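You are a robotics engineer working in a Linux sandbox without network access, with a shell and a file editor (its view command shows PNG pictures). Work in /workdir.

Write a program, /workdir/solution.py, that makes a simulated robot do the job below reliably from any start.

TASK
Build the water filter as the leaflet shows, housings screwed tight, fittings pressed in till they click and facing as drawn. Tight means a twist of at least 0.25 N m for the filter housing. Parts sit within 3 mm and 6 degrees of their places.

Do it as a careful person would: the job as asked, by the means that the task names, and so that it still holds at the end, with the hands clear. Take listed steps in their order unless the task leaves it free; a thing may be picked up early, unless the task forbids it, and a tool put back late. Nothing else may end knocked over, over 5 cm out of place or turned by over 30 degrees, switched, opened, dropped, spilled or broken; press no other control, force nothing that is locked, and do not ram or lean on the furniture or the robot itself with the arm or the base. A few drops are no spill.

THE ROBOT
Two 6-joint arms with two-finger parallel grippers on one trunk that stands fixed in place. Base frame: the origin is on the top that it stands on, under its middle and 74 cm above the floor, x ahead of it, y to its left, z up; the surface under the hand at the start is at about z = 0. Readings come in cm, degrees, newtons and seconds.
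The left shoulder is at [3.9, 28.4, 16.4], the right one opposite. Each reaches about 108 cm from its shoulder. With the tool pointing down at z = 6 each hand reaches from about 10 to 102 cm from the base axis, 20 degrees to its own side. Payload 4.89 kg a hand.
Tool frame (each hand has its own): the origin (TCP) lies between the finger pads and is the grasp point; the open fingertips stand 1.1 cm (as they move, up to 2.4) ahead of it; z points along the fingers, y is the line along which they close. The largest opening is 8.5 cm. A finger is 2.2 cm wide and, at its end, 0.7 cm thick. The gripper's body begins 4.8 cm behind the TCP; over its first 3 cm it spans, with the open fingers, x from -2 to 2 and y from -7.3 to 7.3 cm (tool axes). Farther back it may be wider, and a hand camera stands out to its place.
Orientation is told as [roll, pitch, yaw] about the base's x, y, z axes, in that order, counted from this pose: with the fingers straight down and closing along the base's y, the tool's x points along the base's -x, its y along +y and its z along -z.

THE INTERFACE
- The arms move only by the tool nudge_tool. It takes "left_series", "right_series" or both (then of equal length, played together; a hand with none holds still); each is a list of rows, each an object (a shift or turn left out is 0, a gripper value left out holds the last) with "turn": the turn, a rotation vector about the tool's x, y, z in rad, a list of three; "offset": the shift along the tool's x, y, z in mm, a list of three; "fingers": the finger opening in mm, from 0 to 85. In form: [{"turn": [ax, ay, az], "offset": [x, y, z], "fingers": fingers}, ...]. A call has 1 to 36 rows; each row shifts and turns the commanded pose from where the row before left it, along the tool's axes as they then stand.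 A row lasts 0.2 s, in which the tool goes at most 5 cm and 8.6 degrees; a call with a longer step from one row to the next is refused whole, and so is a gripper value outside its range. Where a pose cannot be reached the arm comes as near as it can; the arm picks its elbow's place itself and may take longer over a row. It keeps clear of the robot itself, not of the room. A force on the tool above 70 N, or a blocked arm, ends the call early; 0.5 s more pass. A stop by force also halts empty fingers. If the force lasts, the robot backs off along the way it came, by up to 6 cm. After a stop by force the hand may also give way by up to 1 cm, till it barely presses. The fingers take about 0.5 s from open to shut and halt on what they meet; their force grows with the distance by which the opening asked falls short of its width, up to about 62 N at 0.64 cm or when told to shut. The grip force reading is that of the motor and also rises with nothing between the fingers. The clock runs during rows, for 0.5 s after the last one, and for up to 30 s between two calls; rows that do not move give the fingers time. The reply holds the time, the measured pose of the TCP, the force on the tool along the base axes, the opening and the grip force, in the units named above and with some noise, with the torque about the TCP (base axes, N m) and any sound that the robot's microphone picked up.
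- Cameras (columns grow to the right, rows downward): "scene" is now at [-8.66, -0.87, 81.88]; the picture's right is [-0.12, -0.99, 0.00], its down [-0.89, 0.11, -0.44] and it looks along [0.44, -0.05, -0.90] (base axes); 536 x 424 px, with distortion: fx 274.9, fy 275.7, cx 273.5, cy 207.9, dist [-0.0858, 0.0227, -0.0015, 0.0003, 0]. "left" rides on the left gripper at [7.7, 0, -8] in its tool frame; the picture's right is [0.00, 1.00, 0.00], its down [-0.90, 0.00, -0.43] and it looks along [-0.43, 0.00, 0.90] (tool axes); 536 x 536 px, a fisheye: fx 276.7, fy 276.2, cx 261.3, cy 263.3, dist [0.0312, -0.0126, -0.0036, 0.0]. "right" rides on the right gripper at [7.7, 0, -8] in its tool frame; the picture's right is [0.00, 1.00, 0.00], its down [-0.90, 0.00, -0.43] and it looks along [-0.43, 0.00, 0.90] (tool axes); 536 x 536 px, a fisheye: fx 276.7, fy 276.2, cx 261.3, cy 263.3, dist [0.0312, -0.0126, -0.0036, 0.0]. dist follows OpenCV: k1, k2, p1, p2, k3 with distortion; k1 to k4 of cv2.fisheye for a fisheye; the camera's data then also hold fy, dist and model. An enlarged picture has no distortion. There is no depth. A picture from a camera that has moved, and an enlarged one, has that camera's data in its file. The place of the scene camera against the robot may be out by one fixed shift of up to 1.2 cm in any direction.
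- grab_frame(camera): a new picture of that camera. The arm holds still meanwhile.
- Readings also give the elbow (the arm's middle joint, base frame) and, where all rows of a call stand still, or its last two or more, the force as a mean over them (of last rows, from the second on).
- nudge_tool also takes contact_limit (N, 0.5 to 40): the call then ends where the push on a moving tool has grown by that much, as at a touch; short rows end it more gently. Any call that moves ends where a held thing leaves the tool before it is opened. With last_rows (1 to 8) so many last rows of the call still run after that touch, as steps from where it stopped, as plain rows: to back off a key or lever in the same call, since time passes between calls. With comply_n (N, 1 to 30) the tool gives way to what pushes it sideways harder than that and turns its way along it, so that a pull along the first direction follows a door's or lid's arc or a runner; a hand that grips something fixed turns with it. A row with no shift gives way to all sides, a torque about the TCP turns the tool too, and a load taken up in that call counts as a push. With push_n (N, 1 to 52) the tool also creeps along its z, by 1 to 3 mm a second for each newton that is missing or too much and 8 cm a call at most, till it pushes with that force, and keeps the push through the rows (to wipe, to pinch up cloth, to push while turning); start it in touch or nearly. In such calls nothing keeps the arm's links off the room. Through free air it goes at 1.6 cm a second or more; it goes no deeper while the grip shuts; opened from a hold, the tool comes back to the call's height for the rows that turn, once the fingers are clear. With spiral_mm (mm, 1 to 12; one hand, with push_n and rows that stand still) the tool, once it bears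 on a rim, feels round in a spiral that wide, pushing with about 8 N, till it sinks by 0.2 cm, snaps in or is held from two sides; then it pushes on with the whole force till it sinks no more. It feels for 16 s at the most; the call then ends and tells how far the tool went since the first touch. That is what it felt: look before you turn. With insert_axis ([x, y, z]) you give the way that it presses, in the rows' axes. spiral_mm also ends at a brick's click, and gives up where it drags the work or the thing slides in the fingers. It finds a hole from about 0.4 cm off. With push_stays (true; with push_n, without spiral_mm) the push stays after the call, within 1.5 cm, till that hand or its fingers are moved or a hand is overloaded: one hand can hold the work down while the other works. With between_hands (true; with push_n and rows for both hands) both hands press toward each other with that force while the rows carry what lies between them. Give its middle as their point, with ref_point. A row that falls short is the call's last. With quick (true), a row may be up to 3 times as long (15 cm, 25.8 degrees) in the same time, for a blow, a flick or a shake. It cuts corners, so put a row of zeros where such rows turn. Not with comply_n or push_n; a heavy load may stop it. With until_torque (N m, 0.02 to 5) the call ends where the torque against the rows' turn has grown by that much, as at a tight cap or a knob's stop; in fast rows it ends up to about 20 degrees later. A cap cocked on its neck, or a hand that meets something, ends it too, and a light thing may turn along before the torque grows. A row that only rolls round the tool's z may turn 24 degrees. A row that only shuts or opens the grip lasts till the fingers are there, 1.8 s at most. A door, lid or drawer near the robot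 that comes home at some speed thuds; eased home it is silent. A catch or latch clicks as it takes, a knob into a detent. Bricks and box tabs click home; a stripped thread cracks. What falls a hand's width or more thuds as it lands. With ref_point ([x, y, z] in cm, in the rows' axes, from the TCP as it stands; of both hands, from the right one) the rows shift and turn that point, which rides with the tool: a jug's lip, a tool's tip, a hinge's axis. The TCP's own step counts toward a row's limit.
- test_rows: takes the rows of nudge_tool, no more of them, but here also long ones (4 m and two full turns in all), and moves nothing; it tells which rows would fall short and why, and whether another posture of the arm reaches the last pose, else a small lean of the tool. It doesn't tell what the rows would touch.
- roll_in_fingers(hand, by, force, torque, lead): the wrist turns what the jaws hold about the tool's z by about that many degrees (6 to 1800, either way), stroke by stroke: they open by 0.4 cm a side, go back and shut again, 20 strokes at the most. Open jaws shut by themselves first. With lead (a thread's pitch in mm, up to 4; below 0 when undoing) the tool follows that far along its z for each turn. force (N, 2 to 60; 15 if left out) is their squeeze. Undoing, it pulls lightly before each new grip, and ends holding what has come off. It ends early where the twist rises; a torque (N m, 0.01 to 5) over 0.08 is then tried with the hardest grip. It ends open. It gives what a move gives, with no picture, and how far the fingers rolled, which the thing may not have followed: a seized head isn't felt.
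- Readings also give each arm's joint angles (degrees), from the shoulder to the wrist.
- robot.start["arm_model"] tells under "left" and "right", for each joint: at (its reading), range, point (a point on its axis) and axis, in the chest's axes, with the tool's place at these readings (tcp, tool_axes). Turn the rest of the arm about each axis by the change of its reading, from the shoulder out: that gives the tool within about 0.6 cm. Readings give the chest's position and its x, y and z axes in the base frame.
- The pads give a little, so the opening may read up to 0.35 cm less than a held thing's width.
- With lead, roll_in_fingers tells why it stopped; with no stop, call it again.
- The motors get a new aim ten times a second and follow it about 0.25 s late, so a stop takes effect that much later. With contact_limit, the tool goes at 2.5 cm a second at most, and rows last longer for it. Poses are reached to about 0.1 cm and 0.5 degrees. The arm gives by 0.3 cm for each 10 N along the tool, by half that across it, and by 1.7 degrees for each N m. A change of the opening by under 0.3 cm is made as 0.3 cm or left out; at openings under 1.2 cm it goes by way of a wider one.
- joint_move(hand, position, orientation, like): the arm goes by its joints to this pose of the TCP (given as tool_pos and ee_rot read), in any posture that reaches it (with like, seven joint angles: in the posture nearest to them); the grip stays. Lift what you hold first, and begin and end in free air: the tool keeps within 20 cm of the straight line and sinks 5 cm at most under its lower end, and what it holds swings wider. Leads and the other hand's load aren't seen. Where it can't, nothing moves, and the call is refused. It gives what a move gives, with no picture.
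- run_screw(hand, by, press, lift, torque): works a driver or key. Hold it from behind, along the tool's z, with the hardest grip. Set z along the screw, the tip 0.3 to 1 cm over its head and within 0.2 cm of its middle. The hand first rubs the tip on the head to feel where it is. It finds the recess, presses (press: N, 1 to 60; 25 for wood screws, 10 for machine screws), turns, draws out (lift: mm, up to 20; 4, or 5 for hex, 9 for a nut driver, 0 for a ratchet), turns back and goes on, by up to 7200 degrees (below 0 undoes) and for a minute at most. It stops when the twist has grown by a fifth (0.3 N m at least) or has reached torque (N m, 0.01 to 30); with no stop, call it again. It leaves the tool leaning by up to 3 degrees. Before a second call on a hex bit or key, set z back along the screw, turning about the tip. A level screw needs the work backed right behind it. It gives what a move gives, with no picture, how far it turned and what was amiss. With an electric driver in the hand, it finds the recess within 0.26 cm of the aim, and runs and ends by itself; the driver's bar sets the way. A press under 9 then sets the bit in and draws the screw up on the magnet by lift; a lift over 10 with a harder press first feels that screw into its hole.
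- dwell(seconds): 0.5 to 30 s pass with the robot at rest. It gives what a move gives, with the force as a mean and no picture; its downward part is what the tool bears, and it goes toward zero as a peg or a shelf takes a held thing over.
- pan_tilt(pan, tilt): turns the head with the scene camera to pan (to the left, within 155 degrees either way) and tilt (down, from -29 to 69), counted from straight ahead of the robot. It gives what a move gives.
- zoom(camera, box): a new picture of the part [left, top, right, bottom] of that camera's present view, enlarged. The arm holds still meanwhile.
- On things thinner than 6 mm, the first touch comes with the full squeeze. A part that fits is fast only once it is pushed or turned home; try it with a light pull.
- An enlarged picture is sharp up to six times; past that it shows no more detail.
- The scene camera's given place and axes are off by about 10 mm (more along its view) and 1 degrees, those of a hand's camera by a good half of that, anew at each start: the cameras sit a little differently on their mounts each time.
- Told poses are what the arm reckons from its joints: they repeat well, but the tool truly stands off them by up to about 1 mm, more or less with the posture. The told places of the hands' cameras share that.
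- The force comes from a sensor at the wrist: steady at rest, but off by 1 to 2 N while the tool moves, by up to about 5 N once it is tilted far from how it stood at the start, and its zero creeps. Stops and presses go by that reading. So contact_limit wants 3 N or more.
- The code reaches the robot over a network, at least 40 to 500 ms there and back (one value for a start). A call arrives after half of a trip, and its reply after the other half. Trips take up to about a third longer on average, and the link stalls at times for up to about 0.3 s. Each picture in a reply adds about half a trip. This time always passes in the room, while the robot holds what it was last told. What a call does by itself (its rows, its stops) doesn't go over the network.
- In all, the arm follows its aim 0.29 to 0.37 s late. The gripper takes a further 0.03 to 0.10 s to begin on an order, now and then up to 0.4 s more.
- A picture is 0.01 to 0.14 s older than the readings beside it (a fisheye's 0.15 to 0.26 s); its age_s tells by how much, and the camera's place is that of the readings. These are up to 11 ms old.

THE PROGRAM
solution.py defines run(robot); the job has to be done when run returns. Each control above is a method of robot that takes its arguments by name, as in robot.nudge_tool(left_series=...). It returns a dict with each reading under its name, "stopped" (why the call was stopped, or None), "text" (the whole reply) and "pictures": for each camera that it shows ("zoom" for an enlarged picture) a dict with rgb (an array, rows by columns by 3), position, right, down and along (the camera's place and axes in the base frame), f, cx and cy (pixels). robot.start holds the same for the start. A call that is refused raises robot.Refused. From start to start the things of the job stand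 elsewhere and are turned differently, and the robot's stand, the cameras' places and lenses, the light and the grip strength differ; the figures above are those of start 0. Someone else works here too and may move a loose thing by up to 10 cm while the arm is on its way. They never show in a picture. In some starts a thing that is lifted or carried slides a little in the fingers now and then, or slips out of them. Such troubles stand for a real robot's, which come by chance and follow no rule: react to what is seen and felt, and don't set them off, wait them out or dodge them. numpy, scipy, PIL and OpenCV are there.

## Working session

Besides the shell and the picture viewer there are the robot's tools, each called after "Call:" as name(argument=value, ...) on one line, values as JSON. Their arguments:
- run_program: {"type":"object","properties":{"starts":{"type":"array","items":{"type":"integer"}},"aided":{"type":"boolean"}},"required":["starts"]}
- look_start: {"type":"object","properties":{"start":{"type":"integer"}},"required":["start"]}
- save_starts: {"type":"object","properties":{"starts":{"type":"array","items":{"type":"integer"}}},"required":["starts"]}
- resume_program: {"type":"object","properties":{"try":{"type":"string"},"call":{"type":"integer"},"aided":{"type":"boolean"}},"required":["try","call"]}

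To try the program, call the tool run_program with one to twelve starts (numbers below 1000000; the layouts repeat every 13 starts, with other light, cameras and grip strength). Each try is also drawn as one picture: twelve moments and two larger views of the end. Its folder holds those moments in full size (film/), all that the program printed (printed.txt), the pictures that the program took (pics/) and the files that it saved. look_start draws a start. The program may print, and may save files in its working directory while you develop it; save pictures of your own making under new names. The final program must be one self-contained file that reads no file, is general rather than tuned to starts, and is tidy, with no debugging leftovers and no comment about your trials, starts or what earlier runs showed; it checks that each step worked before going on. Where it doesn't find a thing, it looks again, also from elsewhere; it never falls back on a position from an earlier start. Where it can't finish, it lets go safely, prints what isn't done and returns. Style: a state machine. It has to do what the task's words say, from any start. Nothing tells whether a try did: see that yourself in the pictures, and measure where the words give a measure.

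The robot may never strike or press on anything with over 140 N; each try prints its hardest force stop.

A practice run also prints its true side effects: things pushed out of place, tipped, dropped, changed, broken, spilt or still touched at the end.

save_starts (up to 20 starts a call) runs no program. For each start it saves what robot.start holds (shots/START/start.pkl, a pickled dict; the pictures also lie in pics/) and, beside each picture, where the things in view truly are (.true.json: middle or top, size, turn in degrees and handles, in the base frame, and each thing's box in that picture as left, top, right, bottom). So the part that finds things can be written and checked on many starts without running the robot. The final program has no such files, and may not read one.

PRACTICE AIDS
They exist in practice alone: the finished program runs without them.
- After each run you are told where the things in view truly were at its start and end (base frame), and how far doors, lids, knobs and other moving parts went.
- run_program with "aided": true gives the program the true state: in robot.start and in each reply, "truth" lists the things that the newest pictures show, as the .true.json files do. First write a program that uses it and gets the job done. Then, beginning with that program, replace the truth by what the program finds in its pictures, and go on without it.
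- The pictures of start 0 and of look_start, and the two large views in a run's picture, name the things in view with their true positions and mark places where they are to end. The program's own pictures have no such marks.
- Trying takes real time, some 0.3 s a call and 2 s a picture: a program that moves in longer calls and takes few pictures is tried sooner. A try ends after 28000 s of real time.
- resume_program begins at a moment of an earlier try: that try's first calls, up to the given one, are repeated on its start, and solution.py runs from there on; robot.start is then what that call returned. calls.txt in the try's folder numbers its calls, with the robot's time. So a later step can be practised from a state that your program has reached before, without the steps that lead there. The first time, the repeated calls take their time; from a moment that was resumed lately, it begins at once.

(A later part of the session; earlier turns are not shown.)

```bash
cd /workdir; cat src/40_arm.py src/50_motion.py
```

```text
# ------------------------------------------------------------------------------------ the arms

DOWN = np.diag([-1.0, 1.0, -1.0])
PAD_LENGTH, PAD_HALF_WIDTH, WIDEST = 3.75, 1.1, 8.5
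CAMERA_MOUNT = pose((7.7, 0, -8), np.array([[0, 1, 0], [-0.9015, 0, -0.4329], [-0.4329, 0, 0.9015]]).T)
ROW_SHIFT, ROW_TURN, ROWS_PER_CALL, FINEST_STEP = 4.6, 8.2, 36, 0.1


def fingertip(opening):
    """How far the fingertips stand ahead of the TCP."""
    return np.sqrt(5.715 ** 2 - (opening / 2 - 0.535) ** 2) - 3.265


def pad_marks(opening):
    """The lines of the finger pads that show sharply to the hand's own camera."""
    lines = np.array([[(1.1, 0.145, -3.6), (1.1, 0.145, -0.4)], [(1.1, 0.655, -3.4), (1.1, 0.655, -0.5)],
                      [(-1.1, 0, -3.5), (-1.1, 0, -0.5)], [(1.1, 0.1, -0.3), (1.1, 0.6, -0.3)],
                      [(1.1, 0.2, -3.69), (1.1, 0.6, -3.69)]]) + (0, opening / 2, fingertip(opening))
    return Shape(lines=np.vstack([lines, lines * (1, -1, 1)]), step=0.06)


class Gripper:
    """The gripper at one opening: as a shape that hides things, and as balls that may not touch any."""

    _known = {}

    @classmethod
    def at(cls, opening):
        opening = round(float(np.clip(opening, 0, WIDEST)) * 20) / 20
        if opening not in cls._known:
            cls._known[opening] = cls(opening)
        return cls._known[opening]

    def __init__(self, opening):
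        y, tip = opening / 2, fingertip(opening)
        knuckle, pivot = np.array([0, y + 0.8, tip - 4.5]), np.array([0, 1.3, -8.0])
        elbow = np.array([0, y + 2.75, tip - 5.25])
        crank = np.array([0, np.interp(opening, (0, 4, 8.5), (5.8, 6.3, 6.6)), -6.5 - 0.29 * opening])
        pad = [(x, y + dy, tip - dz, 0) for x in (-1.1, -0.37, 0.37, 1.1) for dy in (0, 0.7)
               for dz in (0, 0.55, 1.2, 2.0, 2.9, PAD_LENGTH)]
        finger = [(x, y + 1.35, tip - dz, 0) for x in (-0.8, 0, 0.8) for dz in (0.75, 1.5, 2.4, 3.3)]
        for start, end, count, spread in ((knuckle, pivot, 6, (-1.3, 0, 1.3)), (knuckle, elbow, 3, (-0.7, 0.7)),
                                          (elbow, crank, 5, (-0.6, 0.6))):
            for k, centre in enumerate(np.linspace(start, end, count)):
                finger += [np.r_[centre + X * x * (0.65 if k == 0 else 1), 0.65] for x in spread]
        finger += [(0, 1, -6.4, 1.6), (0, 2.4, -8.5, 2.1), (-3.9, 0.8, -9.9, 1.7), (-3.9, 0.8, -11.3, 1.7),
                   (8.2, 0.9, -10.2, 1.95), (2.3, 1.6, -11.7, 1.3), (-2.3, 1.6, -11.7, 1.3)]
        half = np.vstack([pad, finger])
        self.balls = np.vstack([half, half * (1, -1, 1, 1), [(5.3, 0, -12, 1)],
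                                [(0, 0, z, 4) for z in (-13.5, -16, -19, -22)]])
        self.hull = self.balls[(self.balls[:, 3] > 1) | (np.arange(len(self.balls)) % 3 == 0)]
        self.on_pad = np.zeros(len(self.balls), bool)
        self.on_pad[:len(pad)] = self.on_pad[len(half):len(half) + len(pad)] = True
        boxes = [box((-1.15, s * y, tip - PAD_LENGTH - 0.5), (1.15, s * (y + 1.4), tip)) for s in (-1, 1)]
        boxes.append(box((-2, -2.6, -11), (2, 2.6, -4.8)))
        tubes = [tube((a + X * x) * (1, s, 1), (b + X * x) * (1, s, 1), 0.75) for s in (-1, 1)
                 for a, b, x in ((knuckle, pivot, 1.25), (knuckle, pivot, 0), (knuckle, elbow, 0.7), (elbow, crank, 0.6))]
        self.shape = Shape(tubes, boxes)


class Trouble(Exception):
    """A step did not go as planned."""


class Link:
    """The line to the robot. It keeps the newest readings and notes when a click is heard."""

    def __init__(self, robot):
        self.robot, self.readings, self.clicked = robot, robot.start, False

    def call(self, tool, **arguments):
        try:
            reply = getattr(self.robot, tool)(**arguments)
        except self.robot.Refused as refusal:
            raise Trouble(f'{tool} was refused: {refusal}') from refusal
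        if 'left_tool_pos' in reply:
            self.readings = reply
        self.clicked |= any(sound in str(reply.get('heard')) for sound in ('snap', 'click'))
        return reply


class Arm:
    """One arm: its readings, its kinematics, and moves along given poses."""

    def __init__(self, link, side):
        self.link, self.side = link, side
        start = link.robot.start
        model, self.real = start['arm_model'][side], [0, 1, 3, 4, 5, 6]
        chest = pose(start['chest position'], np.array(start['chest axes']).T)
        self.points = carry(chest, model['point'])[self.real]
        self.axes = unit(np.array(model['axis'])[self.real] @ chest[:3, :3].T)
        self.zero, self.limits = np.array(model['at'])[self.real], np.array(model['range'])[self.real] + (5, -5)
        self.home = chest @ pose(model['tcp'], Rotation.from_matrix(np.array(model['tool_axes']).T).as_matrix())
        p, a = self.points, self.axes
        self.wrist = p[5] + a[5] * ((p[4] - p[5]) @ a[5])
        self.roll_sense = np.sign(a[5] @ self.home[:3, 2])
        self.outward = 1 if side == 'left' else -1
        self.aim = self.T
        self.camera = Camera(side, start['pictures'][side])

    def reading(self, name):
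        return np.array(self.link.readings[f'{self.side}_{name}'], float)

    @property
    def T(self):
        return pose(self.reading('tool_pos'), Rotation.from_euler('xyz', self.reading('ee_rot'), True).as_matrix() @ DOWN)

    @property
    def q(self):
        return self.reading('joint angles')[self.real]

    @property
    def width(self):
        return float(self.reading('grip_width'))

    def joints(self, T, margin=0.0):
        """The joint angles for a tool pose in the arm's usual posture; None if it can't be taken."""
        p, a = self.points, self.axes
        G = T @ inverse(self.home)
        wrist = carry(G, self.wrist)
        out, offset = (wrist - p[0]) * (1, 1, 0), (self.wrist - p[0]) @ a[1]
        if np.linalg.norm(out) < abs(offset) + 3:
            return None
        lean = np.degrees(np.arccos(offset / np.linalg.norm(out)))
        t0 = angle_about(a[0], a[1], out) - lean * np.sign(angle_about(a[0], a[1], self.wrist - p[0]))
        back = turn(a[0], -t0)
        wrist, R = p[0] + back @ (wrist - p[0]), back @ G[:3, :3]
        hinge = cross(a[1], R @ a[5])
        if np.linalg.norm(hinge) < 0.25:
            return None
        bend = angle_about(a[1], a[4], unit(hinge) * np.sign(a[4] @ cross(a[1], a[5])))
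        level = turn(a[1], bend)
        t4 = angle_about(a[4], a[5], level.T @ R @ a[5])
        t5 = angle_about(a[5], a[4], turn(a[4], -t4) @ level.T @ R @ a[4])
        upper, fore, span = (v - a[1] * (v @ a[1]) for v in
                             (p[2] - p[1], p[3] - p[2], wrist + level @ (p[3] - self.wrist) - p[1]))
        cos = (span @ span - upper @ upper - fore @ fore) / (2 * np.linalg.norm(upper) * np.linalg.norm(fore))
        if abs(cos) > 0.97:
            return None
        rest = angle_about(a[1], upper, fore)
        fold = np.sign(rest) * np.degrees(np.arccos(cos)) - rest
        t1 = angle_about(a[1], upper + turn(a[1], fold) @ fore, span)
        q = self.zero + [t0, t1, fold * np.sign(a[2] @ a[1]), (bend - t1 - fold) * np.sign(a[3] @ a[1]), t4, t5]
        middle = self.limits.mean(axis=1)
        q = middle + wrap(q - middle)
        return q if ((q > self.limits[:, 0] + margin) & (q < self.limits[:, 1] - margin)).all() else None

    def bones(self, q):
        """The links as (start, end, radius), from the foot to the wrist."""
        p, frames, G = self.points, [], np.eye(4)
        for point, axis, degrees in zip(p, self.axes, q - self.zero):
            G = G @ pivoted(np.eye(4), turn(axis, degrees), point)
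            frames.append(G)
        shoulder, elbow, forearm, hinge, wrist = (carry(frames[k], v) for k, v in
                                                  ((0, p[1]), (1, p[2]), (2, p[3]), (3, p[4]), (4, self.wrist)))
        upper = carry(frames[1], p[2] + self.axes[1] * ((p[1] - p[2]) @ self.axes[1]))
        return [(p[0] * (1, 1, 0), p[0], 7.0), (p[0], shoulder, 7.0), (shoulder, upper, 6.0), (upper, elbow, 6.5),
                (elbow, forearm, 4.6), (forearm + 2.6 * unit(forearm - hinge), hinge, 4.6),
                (hinge + 1.5 * unit(hinge - wrist), wrist, 4.6)]

    def links(self, q):
        return Shape([tube(a - r * unit(b - a), b + r * unit(b - a), r) for a, b, r in self.bones(q)]), np.eye(4)

    def pieces(self):
        """The arm and its gripper as they now stand, as (shape, pose)."""
        return [self.links(self.q), (Gripper.at(self.width).shape, self.T)]

    def rolled(self, T, last_joint):
        """T turned about the tool's z so that the last joint stands at that angle."""
        q = self.joints(T, -11)
        return None if q is None else T @ flat_pose(0, 0, (last_joint - q[5]) * self.roll_sense)

    def line(self, A, B, fineness=1):
        """Closely spaced poses on the straight way from A to B, on which the last joint stays within its range."""
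        qa, qb = self.joints(A, -11), self.joints(B, -11)
        if qa is None or qb is None:
            return None
        lean = turn_vector(swing(A[:3, 2], B[:3, 2]))
        n = fineness * int(1 + max(np.linalg.norm(B[:3, 3] - A[:3, 3]) / 1.5, np.linalg.norm(lean) / 2.5, abs(qb[5] - qa[5]) / 2.5))
        poses = []
        for s in np.arange(1, n) / n:
            R = Rotation.from_rotvec(lean * s, True).as_matrix() @ A[:3, :3]
            poses.append(self.rolled(pose(A[:3, 3] + s * (B[:3, 3] - A[:3, 3]), R), qa[5] + s * (qb[5] - qa[5])))
            if poses[-1] is None:
                return None
        if max(turn_between(*pair) for pair in zip([A] + poses, poses + [B])) > ROW_TURN:
            return self.line(A, B, 2 * fineness) if fineness < 4 else None
        return poses + [B]

    def rows(self, poses, opening=None):
        rows, last = [], self.aim
        for T in poses:
            step = inverse(last) @ T
            rows.append({'offset': (10 * step[:3, 3]).tolist(), 'turn': np.radians(turn_vector(step[:3, :3])).tolist()})
            if opening is not None:
                rows[-1]['fingers'] = 10 * float(np.clip(opening, 0, WIDEST))
            last = T
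        return rows

    def play(self, poses, opening=None, **options):
        """Moves through the poses, one row each. Returns why it ended early, or None."""
        for k in range(0, len(poses), ROWS_PER_CALL):
            batch = poses[k:k + ROWS_PER_CALL]
            reply = self.link.call('nudge_tool', **{self.side + '_series': self.rows(batch, opening)}, **options)
            stopped = reply['stopped'] or ('out of reach' if 'out of reach' in reply['text'] else None)
            self.aim = self.T if stopped or 'push_n' in options else batch[-1]
            if stopped:
                return stopped
        return None

    def straight(self, T, stride=2.5, rest=0, **options):
        """A short straight move, followed by `rest` rows of standing still."""
        A = self.aim
        spin = turn_vector(A[:3, :3].T @ T[:3, :3])
        n = int(max(np.linalg.norm(T[:3, 3] - A[:3, 3]) / stride, np.linalg.norm(spin) / ROW_TURN)) + 1
        poses = [pose(A[:3, 3] + s * (T[:3, 3] - A[:3, 3]), A[:3, :3] @ Rotation.from_rotvec(spin * s, True).as_matrix())
                 for s in np.arange(1, n + 1) / n]
        return self.play(poses + [T] * rest, **options)

    def feel(self, T, force, stride=0.5):
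        """Moves straight towards T until the tool meets that force. Returns how far from T it ended."""
        self.straight(T, stride, contact_limit=force)
        return np.linalg.norm(self.T[:3, 3] - T[:3, 3])

    def settle(self, T, point=(0, 0, 0)):
        """Moves to a pose close by in free air, and makes up for what is left over at a point of the tool."""
        for _ in range(3):
            now = self.T
            miss = carry(T, point) - carry(now, point)
            rough = turn_between(now, T) > 0.7
            if not rough and np.abs(miss).max() < 0.62 * FINEST_STEP:
                break
            self.aim = now
            if self.straight(T if rough else shifted(now, np.round(miss / FINEST_STEP) * FINEST_STEP), rest=1):
                raise Trouble('the hand met something while taking aim')
        self.aim = T

    def spin(self, degrees, step, **options):
        """Rolls the tool about its own axis. Returns why it ended early, or None."""
        angles = np.linspace(0, degrees, 2 + int(abs(degrees) / step))[1:]
        for k in range(0, len(angles), ROWS_PER_CALL):
            start = self.aim @ flat_pose(0, 0, -angles[k - 1] if k else 0)
            stopped = self.play([start @ flat_pose(0, 0, a) for a in angles[k:k + ROWS_PER_CALL]], **options)
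            if stopped:
                return stopped
        return None

    def fingers(self, opening):
        self.play([self.aim], opening)


def bone_balls(bones):
    return np.vstack([np.c_[np.linspace(a, b, n), np.full(n, r)] for a, b, r in bones
                      for n in [2 + int(np.linalg.norm(b - a) / r + 0.01)]])


def bone_gap(balls, bones):
    """The least distance between balls and bones."""
    start, end, radius = (np.array(v) for v in zip(*bones))
    span, sight = end - start, balls[:, None, :3] - start
    part = np.clip((sight * span).sum(axis=2) / (span * span).sum(axis=1), 0, 1)
    return (np.linalg.norm(sight - part[..., None] * span, axis=2) - radius - balls[:, 3:]).min()


def paced(start, poses, strides):
    """Picks from closely spaced poses those that make rows of at most the given strides."""
    rows, last = [], start
    for T, ahead, stride in zip(poses, poses[1:], strides):
        if np.linalg.norm((ahead - last)[:3, 3]) > stride or turn_between(last, ahead) > ROW_TURN:
            rows.append(T)
            last = T
    return rows + poses[-1:]


# ------------------------------------------------------------------------ moving among things

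MAST = Shape([tube((0, 0, 0), (0, 0, 5), 5.0), tube((-3.5, 0, 10), (-11, 0, 80), 3.0)], [box((-8, -2.5, 4), (3, 2.5, 13))])
UNSEEN = Shape(boxes=[box((23, -60, 0), (60, 60, 19))])
GRIPPER_COVER = Shape([tube((2, 0, -24), (2, 0, 4), 10)])
WAY_MARGIN, LINK_MARGIN = 1.8, 2.0
CLEAR_SIGHT = turn(Y, -12) @ Z


def share_in_sight(eye, shape, T, bodies):
    points = carry(T, shape.skin()[::max(1, len(shape.skin()) // 24), :3])
    hidden = np.zeros(len(points), bool)
    for other, place in bodies:
        back = inverse(place)
        hidden |= other.first_hit(carry(back, eye), carry(back, points)) < 0.98
    return 1 - hidden.mean()


class World:
    """What is known about the table: the filter base, the boards, the parts, and the room around."""

    def __init__(self):
        self.base, self.leaflet, self.boards, self.things, self.room = None, None, {}, [], []

    def bodies(self, *without):
        fixed = [(BOARDS[side], T) for side, T in self.boards.items()] + [(BASE, self.base)]
        return fixed + [thing.body for thing in self.things if thing not in without]

    def loose(self, kind=None):
        return [thing for thing in self.things if not thing.seat and kind in (None, thing.kind)]

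    def missing(self):
        """How many parts of each kind have no known place."""
        counts = {kind: kind.count - sum(thing.kind is kind for thing in self.things) for kind in KINDS.values()}
        return {kind: count for kind, count in counts.items() if count}

    def move_base(self, T):
        """Takes a new pose for the base, and with it for the parts that sit in it."""
        for thing in self.things:
            if thing.seat:
                thing.T = T @ inverse(self.base) @ thing.T
        self.base = T

    def set_room(self, *covers):
        """Shuts off the leaflet's stand, the walls with the window sill, and the covers."""
        left, right = max(self.boards['left'][1, 3] + 28.5, 56.5), self.boards['right'][1, 3] - 45
        walls = [box((-50, left, 0), (100, 120, 150)), box((-50, left - 3, 45), (100, 120, 51)),
                 box((-50, -120, 0), (100, right, 150)), box((self.leaflet[0, 3] + 18, -120, 0), (120, 120, 150))]
        self.room = [(Shape(boxes=[box((-1, -22.5, -2), (16, 22.5, 31))]), self.leaflet)]
        self.room += [(shape, np.eye(4)) for shape in (Shape(boxes=walls), *covers)]


class Hand(Arm):
    """An arm that finds its own way among the things, with or without a load.

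    Only one hand works at a time; the other one waits in its parking place."""

    def __init__(self, link, side, world):
        super().__init__(link, side)
        self.world, self.other, self.dice = world, None, np.random.default_rng(0)
        self.held, self.grip, self.firm_grip, self.held_width = None, None, None, 0.0
        self.parking = pose((48, 36 * self.outward, 46), DOWN)
        self.parked = [self.links(self.joints(self.parking)), (GRIPPER_COVER, self.parking)]

    def link_gaps(self, poses, margin=0.0):
        """How far the arm keeps from the room and the robot at each pose; None if one can't be taken."""
        hull, links, own = Gripper.at(WIDEST).hull, [], []
        for T, gripper in zip(poses, posed(hull, poses)):
            q = self.joints(T, margin)
            if q is None:
                return None
            bones = self.bones(q)
            links.append(np.vstack([bone_balls(bones[2:]), gripper]))
            own.append(min(bone_gap(gripper, bones[:3] + bones[4:5]), bone_gap(bone_balls(bones[5:]), bones[:3])))
        links = np.array(links)
        links_only = gaps(links[:, :-len(hull)], self.world.bodies(self.held)).min(axis=1)
        room = gaps(links, self.world.room + [(MAST, np.eye(4))] + self.other.parked, table=False).min(axis=1)
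        return np.minimum(np.minimum(own, links_only), room)

    def can_take(self, poses):
        found = self.link_gaps(poses, 1.5)
        return found is not None and found.min() >= LINK_MARGIN

    def tool_gaps(self, poses):
        """How far the gripper and its load keep from the things at each pose."""
        balls = Gripper.at(self.width).balls
        if self.held:
            balls = np.vstack([balls, posed(self.held.kind.shape.skin(), [self.grip])[0]])
        return gaps(posed(balls, poses), self.world.bodies(self.held) + self.world.room).min(axis=1)

    @staticmethod
    def corners(A, B):
        """Lists of corners for a way from A to B, the low and direct ones first."""
        low, high = sorted((A[2, 3], B[2, 3]))
        yield []
        for height in np.r_[np.arange(low + 3, high, 4), high + np.array([0, 2.5, 5, 8, 12, 16, 21, 27])]:
            if height < 52:
                yield [raised(T, height - T[2, 3]) for T in (A, B) if T[2, 3] < height]
        for height, x in itertools.product((24, 34, 42), (32, 40, 48)):
            start, end = (raised(T, max(height, high) - T[2, 3]) for T in (A, B))
            yield [start, shifted(start, X * (x - A[0, 3])), shifted(end, X * (x - B[0, 3])), end]

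    def way_out(self, T, is_clear):
        """Corners from T to an upright pose in the open, found by trying short random steps; empty if there are none."""
        side = self.outward * np.clip(self.outward * T[1, 3], -5, 32)
        goal = self.rolled(pose((40, side, 38), DOWN), np.clip(self.joints(T, -11)[5], -150, 150))
        paths, grown = [[T]], True
        for _ in range(250):
            last = paths[-1][-1]
            for rest in ([raised(last, max(30 - last[2, 3], 1)), goal], [goal]) if grown else ():
                if is_clear([last] + rest):
                    return paths[-1] + rest
            path = paths[self.dice.integers(len(paths))]
            twist = np.r_[self.dice.normal(0, 3, 3) + Z - path[-1][:3, 2], self.dice.normal(0, 0.12, 3)]
            step = twisted(path[-1], twist, path[-1][:3, 3])
            grown = is_clear([path[-1], step])
            paths += [path + [step]] if grown else []
        return []

    def routes(self, A, B):
        """Clear ways from A to B, each as the poses of its rows: the plain ones, then winding ones with less room."""
        ends, link_ends = self.tool_gaps([A, B]), self.link_gaps([A, B], -11)
        if link_ends is None:
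            return
        link_need = min(LINK_MARGIN, link_ends.min() - 0.3)

        def rows(stops, widening=0.04):
            found = []
            for start, end in zip(stops, stops[1:]):
                poses = self.line(start, end)
                if poses is None:
                    return []
                places, free = np.array(poses)[:, :3, 3], self.tool_gaps(poses)
                need = np.minimum(*(gap - 0.15 + widening * np.linalg.norm(places - T[:3, 3], axis=1) for gap, T in zip(ends, (A, B))))
                links = self.link_gaps(poses) if (free >= np.minimum(need, WAY_MARGIN)).all() else None
                if links is None or links.min() < link_need:
                    return []
                found += paced(start, poses, np.clip(1.2 * np.minimum(free, links + 0.5), 1.5, ROW_SHIFT))
                found += [end] if free[-1] < WAY_MARGIN and end is not B else []
            return found

        yield from filter(None, (rows([A] + via + [B], 0.15) for via in self.corners(A, B)))
        for _ in range(2):
            tail = self.way_out(B, rows)
            head = tail and self.way_out(A, rows)
            yield from filter(None, [head and rows(head + tail[::-1])])

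    def travel(self, T, patience=4, guarded=True):
        """Goes to T by a clear way, feeling its way at a low end. Returns False, without moving, if there is none."""
        self.aim = self.T
        for rows in itertools.islice(self.routes(self.aim, T), patience):
            probe = [rows[k] for k in np.unique(np.linspace(0, len(rows) - 1, ROWS_PER_CALL).round().astype(int))]
            if 'fall short' not in self.link.call('test_rows', **{self.side + '_series': self.rows(probe)})['text']:
                near = [T[2, 3] < 20 and np.linalg.norm((row - T)[:3, 3]) < 6 for row in rows].count(True)
                stopped = (self.play(rows[:-near]) or self.play(rows[-near:] + [T], contact_limit=12) if near and guarded
                           else self.play(rows + [T] * 2))
                if stopped:
                    raise Trouble(f'the move ended early: {stopped}')
                return True
        return False

    def go(self, T):
        if not self.travel(T, 12):
            raise Trouble('there is no clear way')

    def park(self):
        if np.linalg.norm(self.T[:3, 3] - self.parking[:3, 3]) > 1:
            self.go(self.parking)

    def has_load(self):
        return self.held is not None and self.width > self.held_width - 0.3

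    def let_go(self, spare, distance):
        """Opens the fingers by `spare` and draws the hand back along its own axis."""
        self.fingers(max(self.width, self.held_width if self.held else 0) + spare)
        self.held = None
        self.straight(backed(self.aim, distance), 1.0, rest=1)

    def picture(self, point, width):
        """An enlarged picture of what lies round the point."""
        part = self.camera.box_around(self.T @ CAMERA_MOUNT, point, width)
        reply = self.link.call('zoom', camera=self.side, box=part)
        if self.held:
            self.held.T = self.T @ self.grip
        return View(self.camera, reply['pictures']['zoom'], self.pieces() + self.other.pieces())

    def look(self, point, distance, width, count, earlier=(), subject=None, rolling=0.0, along=(0, 0, 0)):
        """Adds pictures of the point to the earlier views, each from another side, until there are `count`.

        With a subject (shape, pose, bodies around it), it prefers places from which little of that is
        hidden; with `rolling`, places in which the camera is rolled differently; with `along`, a sight that way."""
        views = list(earlier)
        for _ in range(count - len(views)):
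            offers, now = [], self.q
            for lean, azimuth in [(0, 0)] + [(18, a) for a in range(0, 360, 60)] + [(34, a) for a in range(0, 360, 30)]:
                sight = turn(Z, azimuth) @ turn(Y, lean) @ -Z
                worth = min([angle(sight, point - view.eye) for view in views] + [45]) if views else -0.5 * lean
                worth += 70 * share_in_sight(point - distance * sight, *subject) if subject else 0
                worth += 40 * abs(sight @ along)
                for roll, more in itertools.product(range(0, 360, 45), (0, 8)):
                    R = turn(Z, roll) @ DOWN
                    R = swing(R @ CLEAR_SIGHT, sight) @ R
                    T = pose(point - (distance + more) * sight - R @ CAMERA_MOUNT[:3, 3], R)
                    q = self.joints(T, 5)
                    if q is not None:
                        novelty = min([angle(R[:, 1], view.T[:3, 0]) for view in views] + [120])
                        effort = 0.07 * np.abs(q - now).max() + 0.1 * angle(R[:, 2], -Z) + 2 * more
                        offers.append((effort - worth - rolling * novelty, len(offers), T))
            clear = (T for _, _, T in sorted(offers) if self.tool_gaps([T])[0] > 3 and self.can_take([T]))
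            if not any(self.travel(T, guarded=False) for T in itertools.islice(clear, 6)):
                raise Trouble('there is no place to look from')
            views.append(self.picture(point, width))
        return views
```

```bash
cd /workdir; cat src/35_finding.py; cat exp/dev.py exp/lim.py; cat show.sh sm.sh; cat t12.py
```

```text
# --------------------------------------------------------------------------- finding the parts

FOUND = 0.5
SPINS = np.array([flat_pose(0, 0, yaw) for yaw in range(0, 360, 15)])


class Kind:
    """A sort of part.

    rests are the ways (tilt, spin about its own axis) in which it tends to lie, marks are (paint,
    points) on its outside, and lookalikes are moves in its own frame that hardly change its outline.
    faces are (middle, normal, has a spot) of two ends that only a spot in the middle of one tells apart."""

    def __init__(self, name, shape, paint, count, rests, tint=None, marks=(), lookalikes=(), faces=(),
                 is_round=True, reversible=False):
        self.name, self.shape, self.paint, self.count, self.tint = name, shape, paint, count, tint
        self.rests, self.marks, self.lookalikes, self.faces = rests, marks, lookalikes, faces
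        self.is_round, self.reversible = is_round, reversible
        self.tolerance = float(np.clip(0.08 * shape.size, 0.2, 0.35))

    def resting(self, R):
        """The part turned by R, with its middle over the origin and its lowest point at height 0."""
        return pose(-np.r_[(R @ self.shape.centre)[:2], (self.shape.skin()[:, :3] @ R[2]).min()], R)

    def attitudes(self, any_way=False):
        """The attitudes that are worth a try in a search."""
        step = np.clip(np.degrees(3 * self.tolerance / self.shape.size), 10, 30) * (1.3 if any_way else 1)
        rests, found = self.rests, []
        if any_way:
            leans = np.linspace(0, 180, 1 + 2 * int(np.ceil(90 / step)))
            rests = [(lean, spin) for lean in leans[leans <= (90 if self.reversible else 180)]
                     for spin in ([0] if self.is_round or lean % 180 == 0 else np.arange(0, 360, 45))]
        for lean, spin in rests:
            span = 180 if self.reversible and lean == 90 else 360
            count = max(1, round(span / step * (np.sin(np.radians(lean)) if self.is_round else 1)))
            found += [self.resting(turn(Z, yaw) @ turn(Y, lean) @ turn(Z, spin))
                      for yaw in np.linspace(0, span, count, endpoint=False)]
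        return found

    def stances(self, T):
        """All poses that put the part just where T puts it."""
        if not self.is_round:
            return T[None]
        if tilt(T) > 1:
            T = T @ flat_pose(0, 0, angle_about(T[:3, 2], T[:3, 1], cross(Z, T[:3, 2])))
        ends = [T, T @ end_for_end(self.shape.centre)] if self.reversible and tilt(T) > 45 else [T]
        return np.concatenate([end @ SPINS for end in ends])

    def likeness(self, T, views, others):
        """How well the part at T fits the views: about 0.75 where it is, under 0.45 where it isn't."""
        on_edges, visible = agreement(self.shape, T, views, others, self.tint)
        score = on_edges * min(1, 0.35 + painted(self.shape, T, views, self.paint, others)) * min(1, 0.6 + visible)
        for paint, points in self.marks:
            score *= min(1, 0.7 + 0.5 * painted(self.shape, T, views, paint, others, points))
        for view, (middle, normal, has_spot) in itertools.product(views, self.faces):
            rings = carry(T, [ring(middle, normal, radius) for radius in (0.1, 0.25, 0.8)])
            if unit(view.eye - carry(T, middle)) @ T[:3, :3] @ normal > 0.3 and not view.hidden(rings[2], others).any():
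                tones = sample(view.tones, view.project(rings)).mean(axis=2)
                contrast = np.percentile(np.abs(tones[:2] - np.median(tones[2])), 80)
                score *= 1 - 0.2 * abs(has_spot - np.clip((contrast - 0.14) / 0.2, 0, 1))
        return score

    def score(self, T, views, others):
        """The likeness of a loose part, which cannot lie within the others."""
        return self.likeness(T, views, others) * (1 - clash((self.shape, T), others)) ** 2

    def refine(self, T, views, others):
        """The part that the views show near T."""
        slack = [2 * self.tolerance] * 3 + [np.degrees(2 * self.tolerance / self.shape.size)] * 3
        T = fit(self.shape, T, views, [self.tolerance, self.tolerance / 2, 0.1, 0.06, 0.04], slack, others, self.tint)
        return Thing(self, T, self.score(T, views, others))

    def best_reading(self, thing, views, others):
        """The thing, or the lookalike of it that fits better, set straight if it stands."""
        rivals = sorted((thing.T @ move for move in self.lookalikes), key=lambda T: -self.score(T, views, others))
        thing = max([thing] + [self.refine(T, views, others) for T in rivals[:3]], key=lambda t: t.score)
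        T = thing.T @ end_for_end(self.shape.centre) if self.reversible and tilt(thing.T) > 90 else thing.T
        if tilt(T) < 2 + 4 / self.shape.size:
            T = pivoted(T, swing(T[:3, 2], Z), carry(T, self.shape.centre))
            level = min((0, BOARD_TOP, RAIL_TOP, SLAB_TOP), key=lambda z: abs(z - T[2, 3]))
            if abs(level - T[2, 3]) < (0.35 if self.reversible else 0.1):
                T = raised(T, level - T[2, 3])
            T = fit(self.shape, T, views, [0.1, 0.05], (0.3, 0.3, 0, 0, 0, 3), others, self.tint)
        return Thing(self, T, thing.score)


class Thing:
    """One part, with the tool poses that failed on it.

    In the filter it has a seat and may have been turned; once it has been pressed, `pressed` tells whether that went all the way."""

    def __init__(self, kind, T, score):
        self.kind, self.T, self.score = kind, T, score
        self.failed, self.seat, self.pressed, self.turned = [], None, None, 0.0

    @property
    def centre(self):
        return carry(self.T, self.kind.shape.centre)

    @property
    def body(self):
        return self.kind.shape, self.T


def end_for_end(point, axis=Y, degrees=180):
    return pivoted(np.eye(4), turn(axis, degrees), np.array(point, float))


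RED, BLUE, GREEN, DARK = (1, -0.8, -0.3), (-1, -0.3, 0.8), (-1, 0.4, -0.1), (-1, -1, -1)
STANDING, LYING, UPSIDE_DOWN, DIAL = (0, 0), (90, 0), (180, 0), np.array([0, 0, 4.2])
KINDS = {kind.name: kind for kind in (
    Kind('gasket', GASKET, 'red', 3, [STANDING], RED, reversible=True),
    Kind('white cartridge', CARTRIDGE, 'white', 1, [STANDING, LYING], reversible=True),
    Kind('black cartridge', CARTRIDGE, 'black', 1, [STANDING, LYING], DARK, reversible=True),
    Kind('green cartridge', CARTRIDGE, 'green', 1, [STANDING, LYING], GREEN, reversible=True),
    Kind('plug', PLUG, 'blue', 3, [(lean, 0) for lean in (0, 20, 42, 65, 95, 122, 150, 180)], BLUE,
         lookalikes=[end_for_end((0, 0, 0.95), axis) for axis in (X, Y)]),
    Kind('housing', HOUSING, 'clear', 3, [STANDING, UPSIDE_DOWN, (80, 0), LYING, (100, 0)],
         lookalikes=[end_for_end(HOUSING.centre)]),
    Kind('gauge', GAUGE, 'any', 1, [STANDING, LYING, (90, 180)], is_round=False,
         marks=[('brass', ring(1.8 * Z, Z, 0.67))], faces=[(DIAL + 0.85 * X, X, True), (DIAL - 0.85 * X, -X, False)],
         lookalikes=[end_for_end(DIAL, X, a) @ flat_pose(0, 0, b) for a in range(0, 360, 15) for b in (0, 180)]),
    Kind('elbow', ELBOW, 'white', 1, [STANDING, (90, 90), (90, -90)], is_round=False,
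         marks=[('bluish', ring((2.96, 0, 3.03), X, 0.61))], lookalikes=[end_for_end((0, 0, 3.03), X - Z)]),
    Kind('knob', KNOB, 'blue', 1, [(lean, 0) for lean in range(0, 181, 30)], BLUE,
         faces=[(0 * Z, -Z, True), (2 * Z, Z, False)], lookalikes=[end_for_end(KNOB.centre)]),
    Kind('collar', COLLAR, 'metal', 1, [STANDING], reversible=True),
    Kind('spout', SPOUT, 'any', 1, [STANDING, (90, 90), (90, -90)], is_round=False))}


def clash(body, bodies):
    """The share of a body that lies in the table or in other bodies. A loose part counts as solid throughout."""
    shape, T = body
    points = carry(T, np.vstack([shape.skin()[:, :3], shape.core()]))
    depth = -points[:, 2]
    for other, place in bodies:
        depth = np.maximum(depth, -other.distance(carry(inverse(place), points), not len(other.boxes)))
    return np.clip((depth - 0.12) / 0.12, 0, 1).mean()


def resting_places(kind, world, views, centre, span):
    """Points near the centre, on the table, the boards and the base, over which the views show the part's paint."""
    shape, table = kind.shape, grid(centre[:2] - span, centre[:2] + span, 1.2 * kind.tolerance)
    on_board = (BOARD_TOP, RAIL_TOP) if shape.extent[2] < 0.6 else (BOARD_TOP + 0.1,)
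    bare, places = np.ones(len(table), bool), []
    for T, half, heights in [(T, (12, 12), on_board) for T in world.boards.values()] + [(world.base, (17, 4.8), [SLAB_TOP])]:
        outside = (np.abs(carry(inverse(T), table)[:, :2]) - half).max(axis=1)
        bare &= outside > -0.4 * shape.size
        places += [table[outside < 0.5] + Z * height for height in heights]
    places = np.vstack(places + [table[bare]])
    radius = shape.bore.min() + 0.2 if shape.bore.min() > 1 else 0.4 * shape.extent.min()
    heights = np.unique(np.round([carry(A, shape.centre)[2] for A in kind.attitudes()]))
    offsets = np.vstack([ring(z * Z, Z, radius)[::2] for z in heights])
    seen = sum(view.inside(view.project(places)).astype(int) for view in views)
    paint = sum(view.paint_plane(kind.paint).ravel()[view.indices(places, offsets)].max(axis=1) > 60 for view in views)
    return places[(seen >= 2) & (paint >= 2)]


def detect(wanted, world, zones, any_way=False, instead_of=None):
    """Looks for the wanted parts {kind: how many} in the zones (views, centre, span), and returns those found.

    instead_of is a known thing that is being looked for anew."""
    known, offers, found = world.bodies(instead_of) + world.room, [], []
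    for (views, centre, span), (kind, count) in itertools.product(zones, wanted.items()):
        places = resting_places(kind, world, views, centre, span)
        seeds = [instead_of.T] if instead_of else []
        if len(places):
            seeds += search(kind.shape, kind.paint, kind.attitudes(any_way), places, views, kind.tolerance, 6 + 6 * count)
        offers += [(kind.refine(T, views, known), views) for T in seeds if clash((kind.shape, T), known) < 0.5]
    while offers:
        best, views = max(offers, key=lambda offer: offer[0].score)
        thing = best.kind.best_reading(best, views, known)
        if thing.score < FOUND:
            break
        found.append(thing)
        known.append(thing.body)
        offers = [(other, views) for other, views in offers if other is not best and other.score > FOUND - 0.15
                  and sum(t.kind is other.kind for t in found) < wanted[other.kind]
                  and np.linalg.norm(other.centre - thing.centre) > 1.5]
        for other, views in offers:
            if np.linalg.norm(other.centre - thing.centre) < 15:
                other.score = other.kind.score(other.T, views, known)
    return found




# ================================================================= development wrapper (not in the final file)
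import pickle, time, traceback, os, functools
np.set_printoptions(suppress=True, precision=2, linewidth=200)
_LOG = open('log.txt', 'w'); _CALLS = open('detail.txt', 'w'); _S = dict(n=0, pics=[], truth=None, t=0.0, k=0)
def log(*a, detail=False):
    line = ' '.join(str(x) for x in a)
    for f in ([_CALLS] if detail else [_CALLS, _LOG]): f.write(line + '\n'); f.flush()
def showT(T): return '%s t%.1f y%.0f' % (T[:3, 3].round(2), tilt(T), np.degrees(np.arctan2(T[1, 0], T[0, 0])))
WORDS = {'gasket': 'gasket', 'white cartridge': 'white filter', 'black cartridge': 'black', 'green cartridge': 'green', 'plug': 'plug', 'housing': 'housing', 'gauge': 'gauge', 'elbow': 'elbow', 'knob': 'knob', 'collar': 'collar', 'spout': 'spout'}
def versus(kind, T):
    c = carry(T, kind.shape.centre)
    tt = [t for t in _S['truth'] or [] if WORDS[kind.name] in t['name'] and (kind.name == 'collar' or 'collar' not in t['name'])]
    if not tt: return ''
    t = min(tt, key=lambda t: np.linalg.norm(c - t['centre']))
    return '| true %s t%s y%s err %s' % (t['centre'], t.get('tilt'), t.get('yaw'), (c - t['centre']).round(2))
def base_versus(T):
    tt = [t for t in _S['truth'] or [] if 'base' in t['name']]
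    return '| true %s y%s' % (tt[0]['centre'][:2], tt[0]['yaw']) if tt else ''

_call = Link.call
def _logged(self, tool, **k):
    _S['n'] += 1
    r = _call(self, tool, **k)
    if r.get('truth'): _S['truth'] = r['truth']
    _S['t'] = r.get('time_s', _S['t'])
    side = 'left' if 'left_series' in k or k.get('camera') == 'left' else 'right'
    if tool == 'nudge_tool':
        rows = k[side + '_series']
        log('   #%d %s %s n%d %s f%s -> %s %s w%.2f g%.0f F%s M%s %s %s' % (_S['n'], tool[:5], side[0], len(rows), {a: b for a, b in k.items() if 'series' not in a and a != 'insert_axis'} or '', rows[-1].get('fingers', ''),
            r[side + '_tool_pos'], r[side + '_ee_rot'], r[side + '_grip_width'], r[side + '_grip_force'], r[side + '_force'], r[side + '_wrist_torque'], r['stopped'] or '', r.get('heard') or ''), detail=True)
        if r.get('heard'): log('      heard', r['heard'], '#%d' % _S['n'])
    elif tool == 'zoom':
        os.makedirs('my', exist_ok=True); cv2.imwrite('my/%04d.jpg' % _S['n'], r['pictures']['zoom']['rgb'][..., ::-1], [cv2.IMWRITE_JPEG_QUALITY, 97, cv2.IMWRITE_JPEG_SAMPLING_FACTOR, cv2.IMWRITE_JPEG_SAMPLING_FACTOR_444])
        _S['pics'].append(dict(n=_S['n'], cam=k['camera'], pic={a: b for a, b in r['pictures']['zoom'].items() if a != 'rgb'}, readings={a: b for a, b in self.readings.items() if a not in ('pictures', 'text')}))
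        log('   #%d zoom %s %s' % (_S['n'], k['camera'], k['box']), detail=True)
    elif tool == 'test_rows' and 'fall short' in r['text']: log('   #%d test_rows: %s' % (_S['n'], r['text'][:300]))
    return r
Link.call = _logged

def snapshot(b):
    w = b.world
    return dict(base=w.base, leaflet=w.leaflet, boards=dict(w.boards), todo=len(b.todo), n=_S['n'], hand=b.hand.side, attempts=b.attempts,
                things=[(t.kind.name, t.T, t.score, [s.name for s in assembly()].index(t.seat.name) if t.seat else None, t.turned) for t in w.things],
                thing=w.things.index(b.thing) if b.thing in w.things else None, cams={h.side: (h.camera.fix, h.camera.white) for h in b.hands})

def probe(cls, name, report):
    f = getattr(cls, name) if cls else globals()[name]
    @functools.wraps(f)
    def g(*a, **k):
        t0 = time.process_time(); r = f(*a, **k)
        text = report(r, *a, **k)
        if text: log('     ', name, text, '(%.1fs)' % (time.process_time() - t0) if time.process_time() - t0 > 2 else '')
        return r
    setattr(cls, name, g) if cls else globals().__setitem__(name, g)

probe(None, 'calibrate', lambda r, cam, *a: '%s q%.2f base %s %s fix %s %s' % (cam.name, r[1], showT(r[0]), base_versus(r[0]), cam.fix[:3, 3].round(2), turn_vector(cam.fix[:3, :3]).round(2)))
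probe(None, 'detect', lambda r, wanted, *a: '%s any=%s' % ([k.name for k in wanted] if len(wanted) < 5 else 'all', a[2:3]) + ''.join('\n          %s %.2f %s %s' % (t.kind.name, t.score, showT(t.T), versus(t.kind, t.T)) for t in r))
probe(Builder, 'review', lambda r, b, v: r and 'GONE ' + str([(t.kind.name, t.centre.round(1)) for t in r]))
probe(Builder, 'follow_base', lambda r, b, v: '%s %.2f %s %s' % (r, agreement(BASE, b.world.base, v, [t.body for t in b.world.things], reach=.08)[0], showT(b.world.base), base_versus(b.world.base)))
probe(Builder, 'measure_grip', lambda r, b, v: '%.2f d%s r%s w%.2f at %s %s' % (b.thing.kind.likeness(b.thing.T, [v], ()), (b.hand.grip @ b.move.grasp.G)[:3, 3].round(2) * 0 + (b.hand.grip - inverse(b.move.grasp.G))[:3, 3].round(2), turn_vector((b.hand.grip @ b.move.grasp.G)[:3, :3]).round(1), b.hand.width, showT(b.thing.T), versus(b.thing.kind, b.thing.T)))
probe(Planner, 'first_move', lambda r, p, *a: '%s n%d ' % (p.thing.kind.name, len(p.worked)) + ('%.2f %s w%.2f gcost%.2f lean%.0f open%.1f -> %s lean%.0f' % (r.cost, r.hand.side, r.grasp.width, r.grasp.cost, 180 - tilt(r.source @ r.grasp.G), r.opening, r.seat.name, 180 - tilt(r.target @ r.grasp.G)) if r else 'None'))
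probe(Builder, 'base_is_gone', lambda r, b: 'GONE' if r else '')
probe(Builder, 'fit_base', lambda r, b, v: '%.2f d%s' % (r[0], ((r[1] - b.world.base) @ b.seat.T)[:2, 3].round(2)))
probe(Builder, 'release', lambda r, b: 'at %s %s' % (showT(b.thing.T), 'height %.2f' % (b.thing.T - b.move.seat.frame(b.world) @ b.move.target)[2, 3]))
probe(Builder, 'press', lambda r, b: 'pressed %s' % b.thing.pressed)
probe(Hand, 'way_out', lambda r, h, *a: 'n%d' % len(r))
probe(Builder, 'tighten', lambda r, b: '%s turned %.0f' % (r, b.thing.turned))
probe(Builder, 'wrench', lambda r, b: '%s %s' % (r[0].side, r[1:]))
probe(None, 'refit', lambda r, shape, T, views, slack, others=(): traceback.extract_stack(limit=3)[0].name in ('align', 'press') and 'moved %s score %.2f vis %.2f' % (((r[1] - T) @ (_S['b'].seat.T if shape is BASE else np.eye(4)))[:3, 3].round(2), r[0], agreement(shape, r[1], views, others)[1]))
_fit = fit
def fit(shape, T, views, reaches, slack, others=(), tint=None, axes=None):
    r = _fit(shape, T, views, reaches, slack, others, tint, axes)
    caller = traceback.extract_stack(limit=2)[0].name
    if caller in ('pick', 'align', 'press', 'screw'):
        kind = [k for k in KINDS.values() if k.shape is shape]
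        log('      fit in', caller, 'moved', (carry(r, shape.centre) - carry(T, shape.centre)).round(2), turn_vector(r[:3, :3] @ T[:3, :3].T).round(1), 'agree %.2f vis %.2f' % agreement(shape, r, views, others, tint),
            '%.2f %s' % (_S['b'].thing.kind.likeness(r, views, others), versus(_S['b'].thing.kind, r)) if caller in ('pick', 'screw') else '')
    return r

def run(robot):
    t0 = time.time(); state = 'overview'
    if robot.start['time_s'] > 0:
        folder, k = open('/workdir/resume.txt').read().split()
        first, now = pickle.load(open(folder + '/start.pkl', 'rb')), robot.start
        snap = pickle.load(open(folder + '/states.pkl', 'rb'))[int(k)]; state, snap = snap['next'], snap['after']
        pickle.dump(first, open('start.pkl', 'wb'))
        import types
        b = Builder(types.SimpleNamespace(start=first)); b.link.robot = robot; w = b.world; _S['n'] = snap['n']
        b.link.readings = robot.dwell(seconds=0.5); _S['n'] += 1
        w.base, w.leaflet, w.boards = snap['base'], snap['leaflet'], snap['boards']; w.set_room(); seats = b.todo; b.todo = seats[len(seats) - snap['todo']:]
        for name, T, score, seat, turned in snap['things']:
            t = Thing(KINDS[name], T, score); t.seat = None if seat is None else seats[seat]; t.turned = turned; w.things.append(t)
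        b.thing = None if snap['thing'] is None else w.things[snap['thing']]
        for h in b.hands:
            h.camera.fix, h.camera.white = snap['cams'][h.side]; h.aim = h.T
            if h.side == snap['hand']: b.hand = h
    else:
        pickle.dump(dict(robot.start), open('start.pkl', 'wb')); b = Builder(robot); _S['truth'] = robot.start.get('truth')
    _S['b'] = b; states = []; state = getattr(b, state); limits = dict(STOP_AT=None, MAX_TROUBLE=99, MAX_TIME=5400)
    limits.update(globals().get('DEV', {})); troubles = 0
    try:
        while state:
            name, before, c0 = state.__name__, snapshot(b), time.process_time(); _S['pics'] = []
            log('[%d] %s #%d t%.0f real%.0f %s' % (len(states), name, _S['n'], _S['t'], time.time() - t0, b.seat.name if b.todo else ''))
            try:
                state = state()
            except Trouble as trouble:
                log('  !!! TROUBLE', trouble); troubles += 1
                state = b.recover
            finally:
                states.append(dict(name=name, before=before, after=snapshot(b), pics=_S['pics'], next=state and state.__name__))
                pickle.dump(states, open('states.pkl', 'wb'))
            if name == 'inspect' and b.thing and states[-1]['pics']: log('      seen %.2f %s off %s %s' % (b.thing.score, showT(b.thing.T), (b.thing.T - b.world.base @ b.seat.T)[:3, 3].round(2), versus(b.thing.kind, b.thing.T)))
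            if name == 'overview': log('      base', showT(b.world.base), base_versus(b.world.base)) if b.world.base is not None else 0
            if (b.todo and name == 'accept' and b.seat.name == limits['STOP_AT']) or troubles > limits['MAX_TROUBLE'] or time.time() - t0 > limits['MAX_TIME']:
                log('STOP'); break
    except Exception:
        log(traceback.format_exc()); print(traceback.format_exc()[-600:])
    log('END todo', len(b.todo), 'troubles', troubles, 't%.0f real%.0f' % (_S['t'], time.time() - t0))
    print('END todo', len(b.todo), 'troubles', troubles, 'real %.0f' % (time.time() - t0))
DEV=dict(MAX_TROUBLE=8,MAX_TIME=7000)
show () 
{ 
    echo "=== $1 $2..$3";
    awk -v a="$2" -v b="$3" '/^\[/{k=substr($1,2,length($1)-2)+0} k>=a&&k<=b' runs/031_start$1/${4:-log}.txt | grep -v "way_out\|fit_base\|test_rows" | sed -E 's/\(the readings.*//; s/stopped in row/STOP/; s/the force on the tool changed by.*/contact/' | cut -c1-${5:-200}
}
#!/bin/bash
# compact summary of a run folder: state sequence per seat, troubles
for d in "$@"; do echo "== $d"; python3 - $d <<'P'
import sys,re
seat=None; line=''; A={'choose':'c','locate':'l','pick':'P','bring':'b','align':'a','insert':'I','hook':'H','inspect':'i','press':'R','screw':'S','accept':'.','recover':'!','seek':'s','survey':'V','overview':'O','finish':'F','sight':'','push':'u','release':'r'}
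out=[]
for l in open(sys.argv[1]+'/log.txt'):
    m=re.match(r'\[(\d+)\] (\w+) #(\d+) t(\d+) real(\d+) ?(.*)',l)
    if m:
        if m[6]!=seat: seat=m[6]; out.append(' %s[%s]:'%(''.join(w[:3] for w in seat.split()[:1])+(seat.split()[-2][0] if 'dot' in seat else ''),m[1]))
        out.append(A.get(m[2],'<'+m[2]+'>')); k=m[1]
    elif 'TROUBLE' in l: out.append('{%s %s}'%(k,l.split('TROUBLE')[1].strip()[:70]))
    elif 'GONE' in l: out.append('{%s GONE}'%k)
    elif 'heard' in l and 'snap' not in l: out.append('{%s}'%l.strip())
    elif l.startswith('END') or 'Error' in l: out.append(' '+l.strip())
print(''.join(out))
P
done
# offline: simulate the whole assembly with the planner
from pv import *
def show_move(m): 
    P=m.source@m.grasp.G; Q=m.seat.frame(m.hand.world)@m.target@m.grasp.G
    return '%s c%.1f %d/%d z%.1f w%.1f>%s'%(m.hand.side[0],m.cost,180-tilt(P),180-tilt(Q),m.grasp.G[2,3],m.grasp.width,m.seat.name if m.seat.support!='base' else '')
for s in [int(a) for a in sys.argv[1:]]:
    st,V,w,H=ready(s); w.things=things(s); hands=list(H.values())
    for h in H.values(): park(h)
    print('==',s,s%13,flush=True)
    for seat in assembly():
        t0=time.time(); line=''; worst=0; n=0
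        for attempt in range(4):
            free=w.loose(seat.kind)
            if not free: line+=' none'; break
            best=None
            for t in free:
                pl=Planner(hands,t,[seat]); m=pl.first_move(best[0].cost if best else 9); n+=len(pl.worked)
                if m: best=m,t
            if not best:
                t=free[0]; m=Planner(hands,t,[seat],askew_grasps(w,t)).first_move(); best=m and (m,t); line+=' ASKEW'
            if not best: line+=' STUCK'; worst=9; t.T=w.base@seat.T; t.seat=seat; break
            m,t=best; worst=max(worst,m.cost); line+=' [%d] '%tilt(t.T)+show_move(m); t.T=m.seat.frame(w)@m.target
            if m.seat is seat: t.seat=seat; break
        if worst>2.9 or time.time()-t0>8: print('  %-8s %.0fs n%d%s'%(seat.kind.name[:8],time.time()-t0,n,line),flush=True)
```

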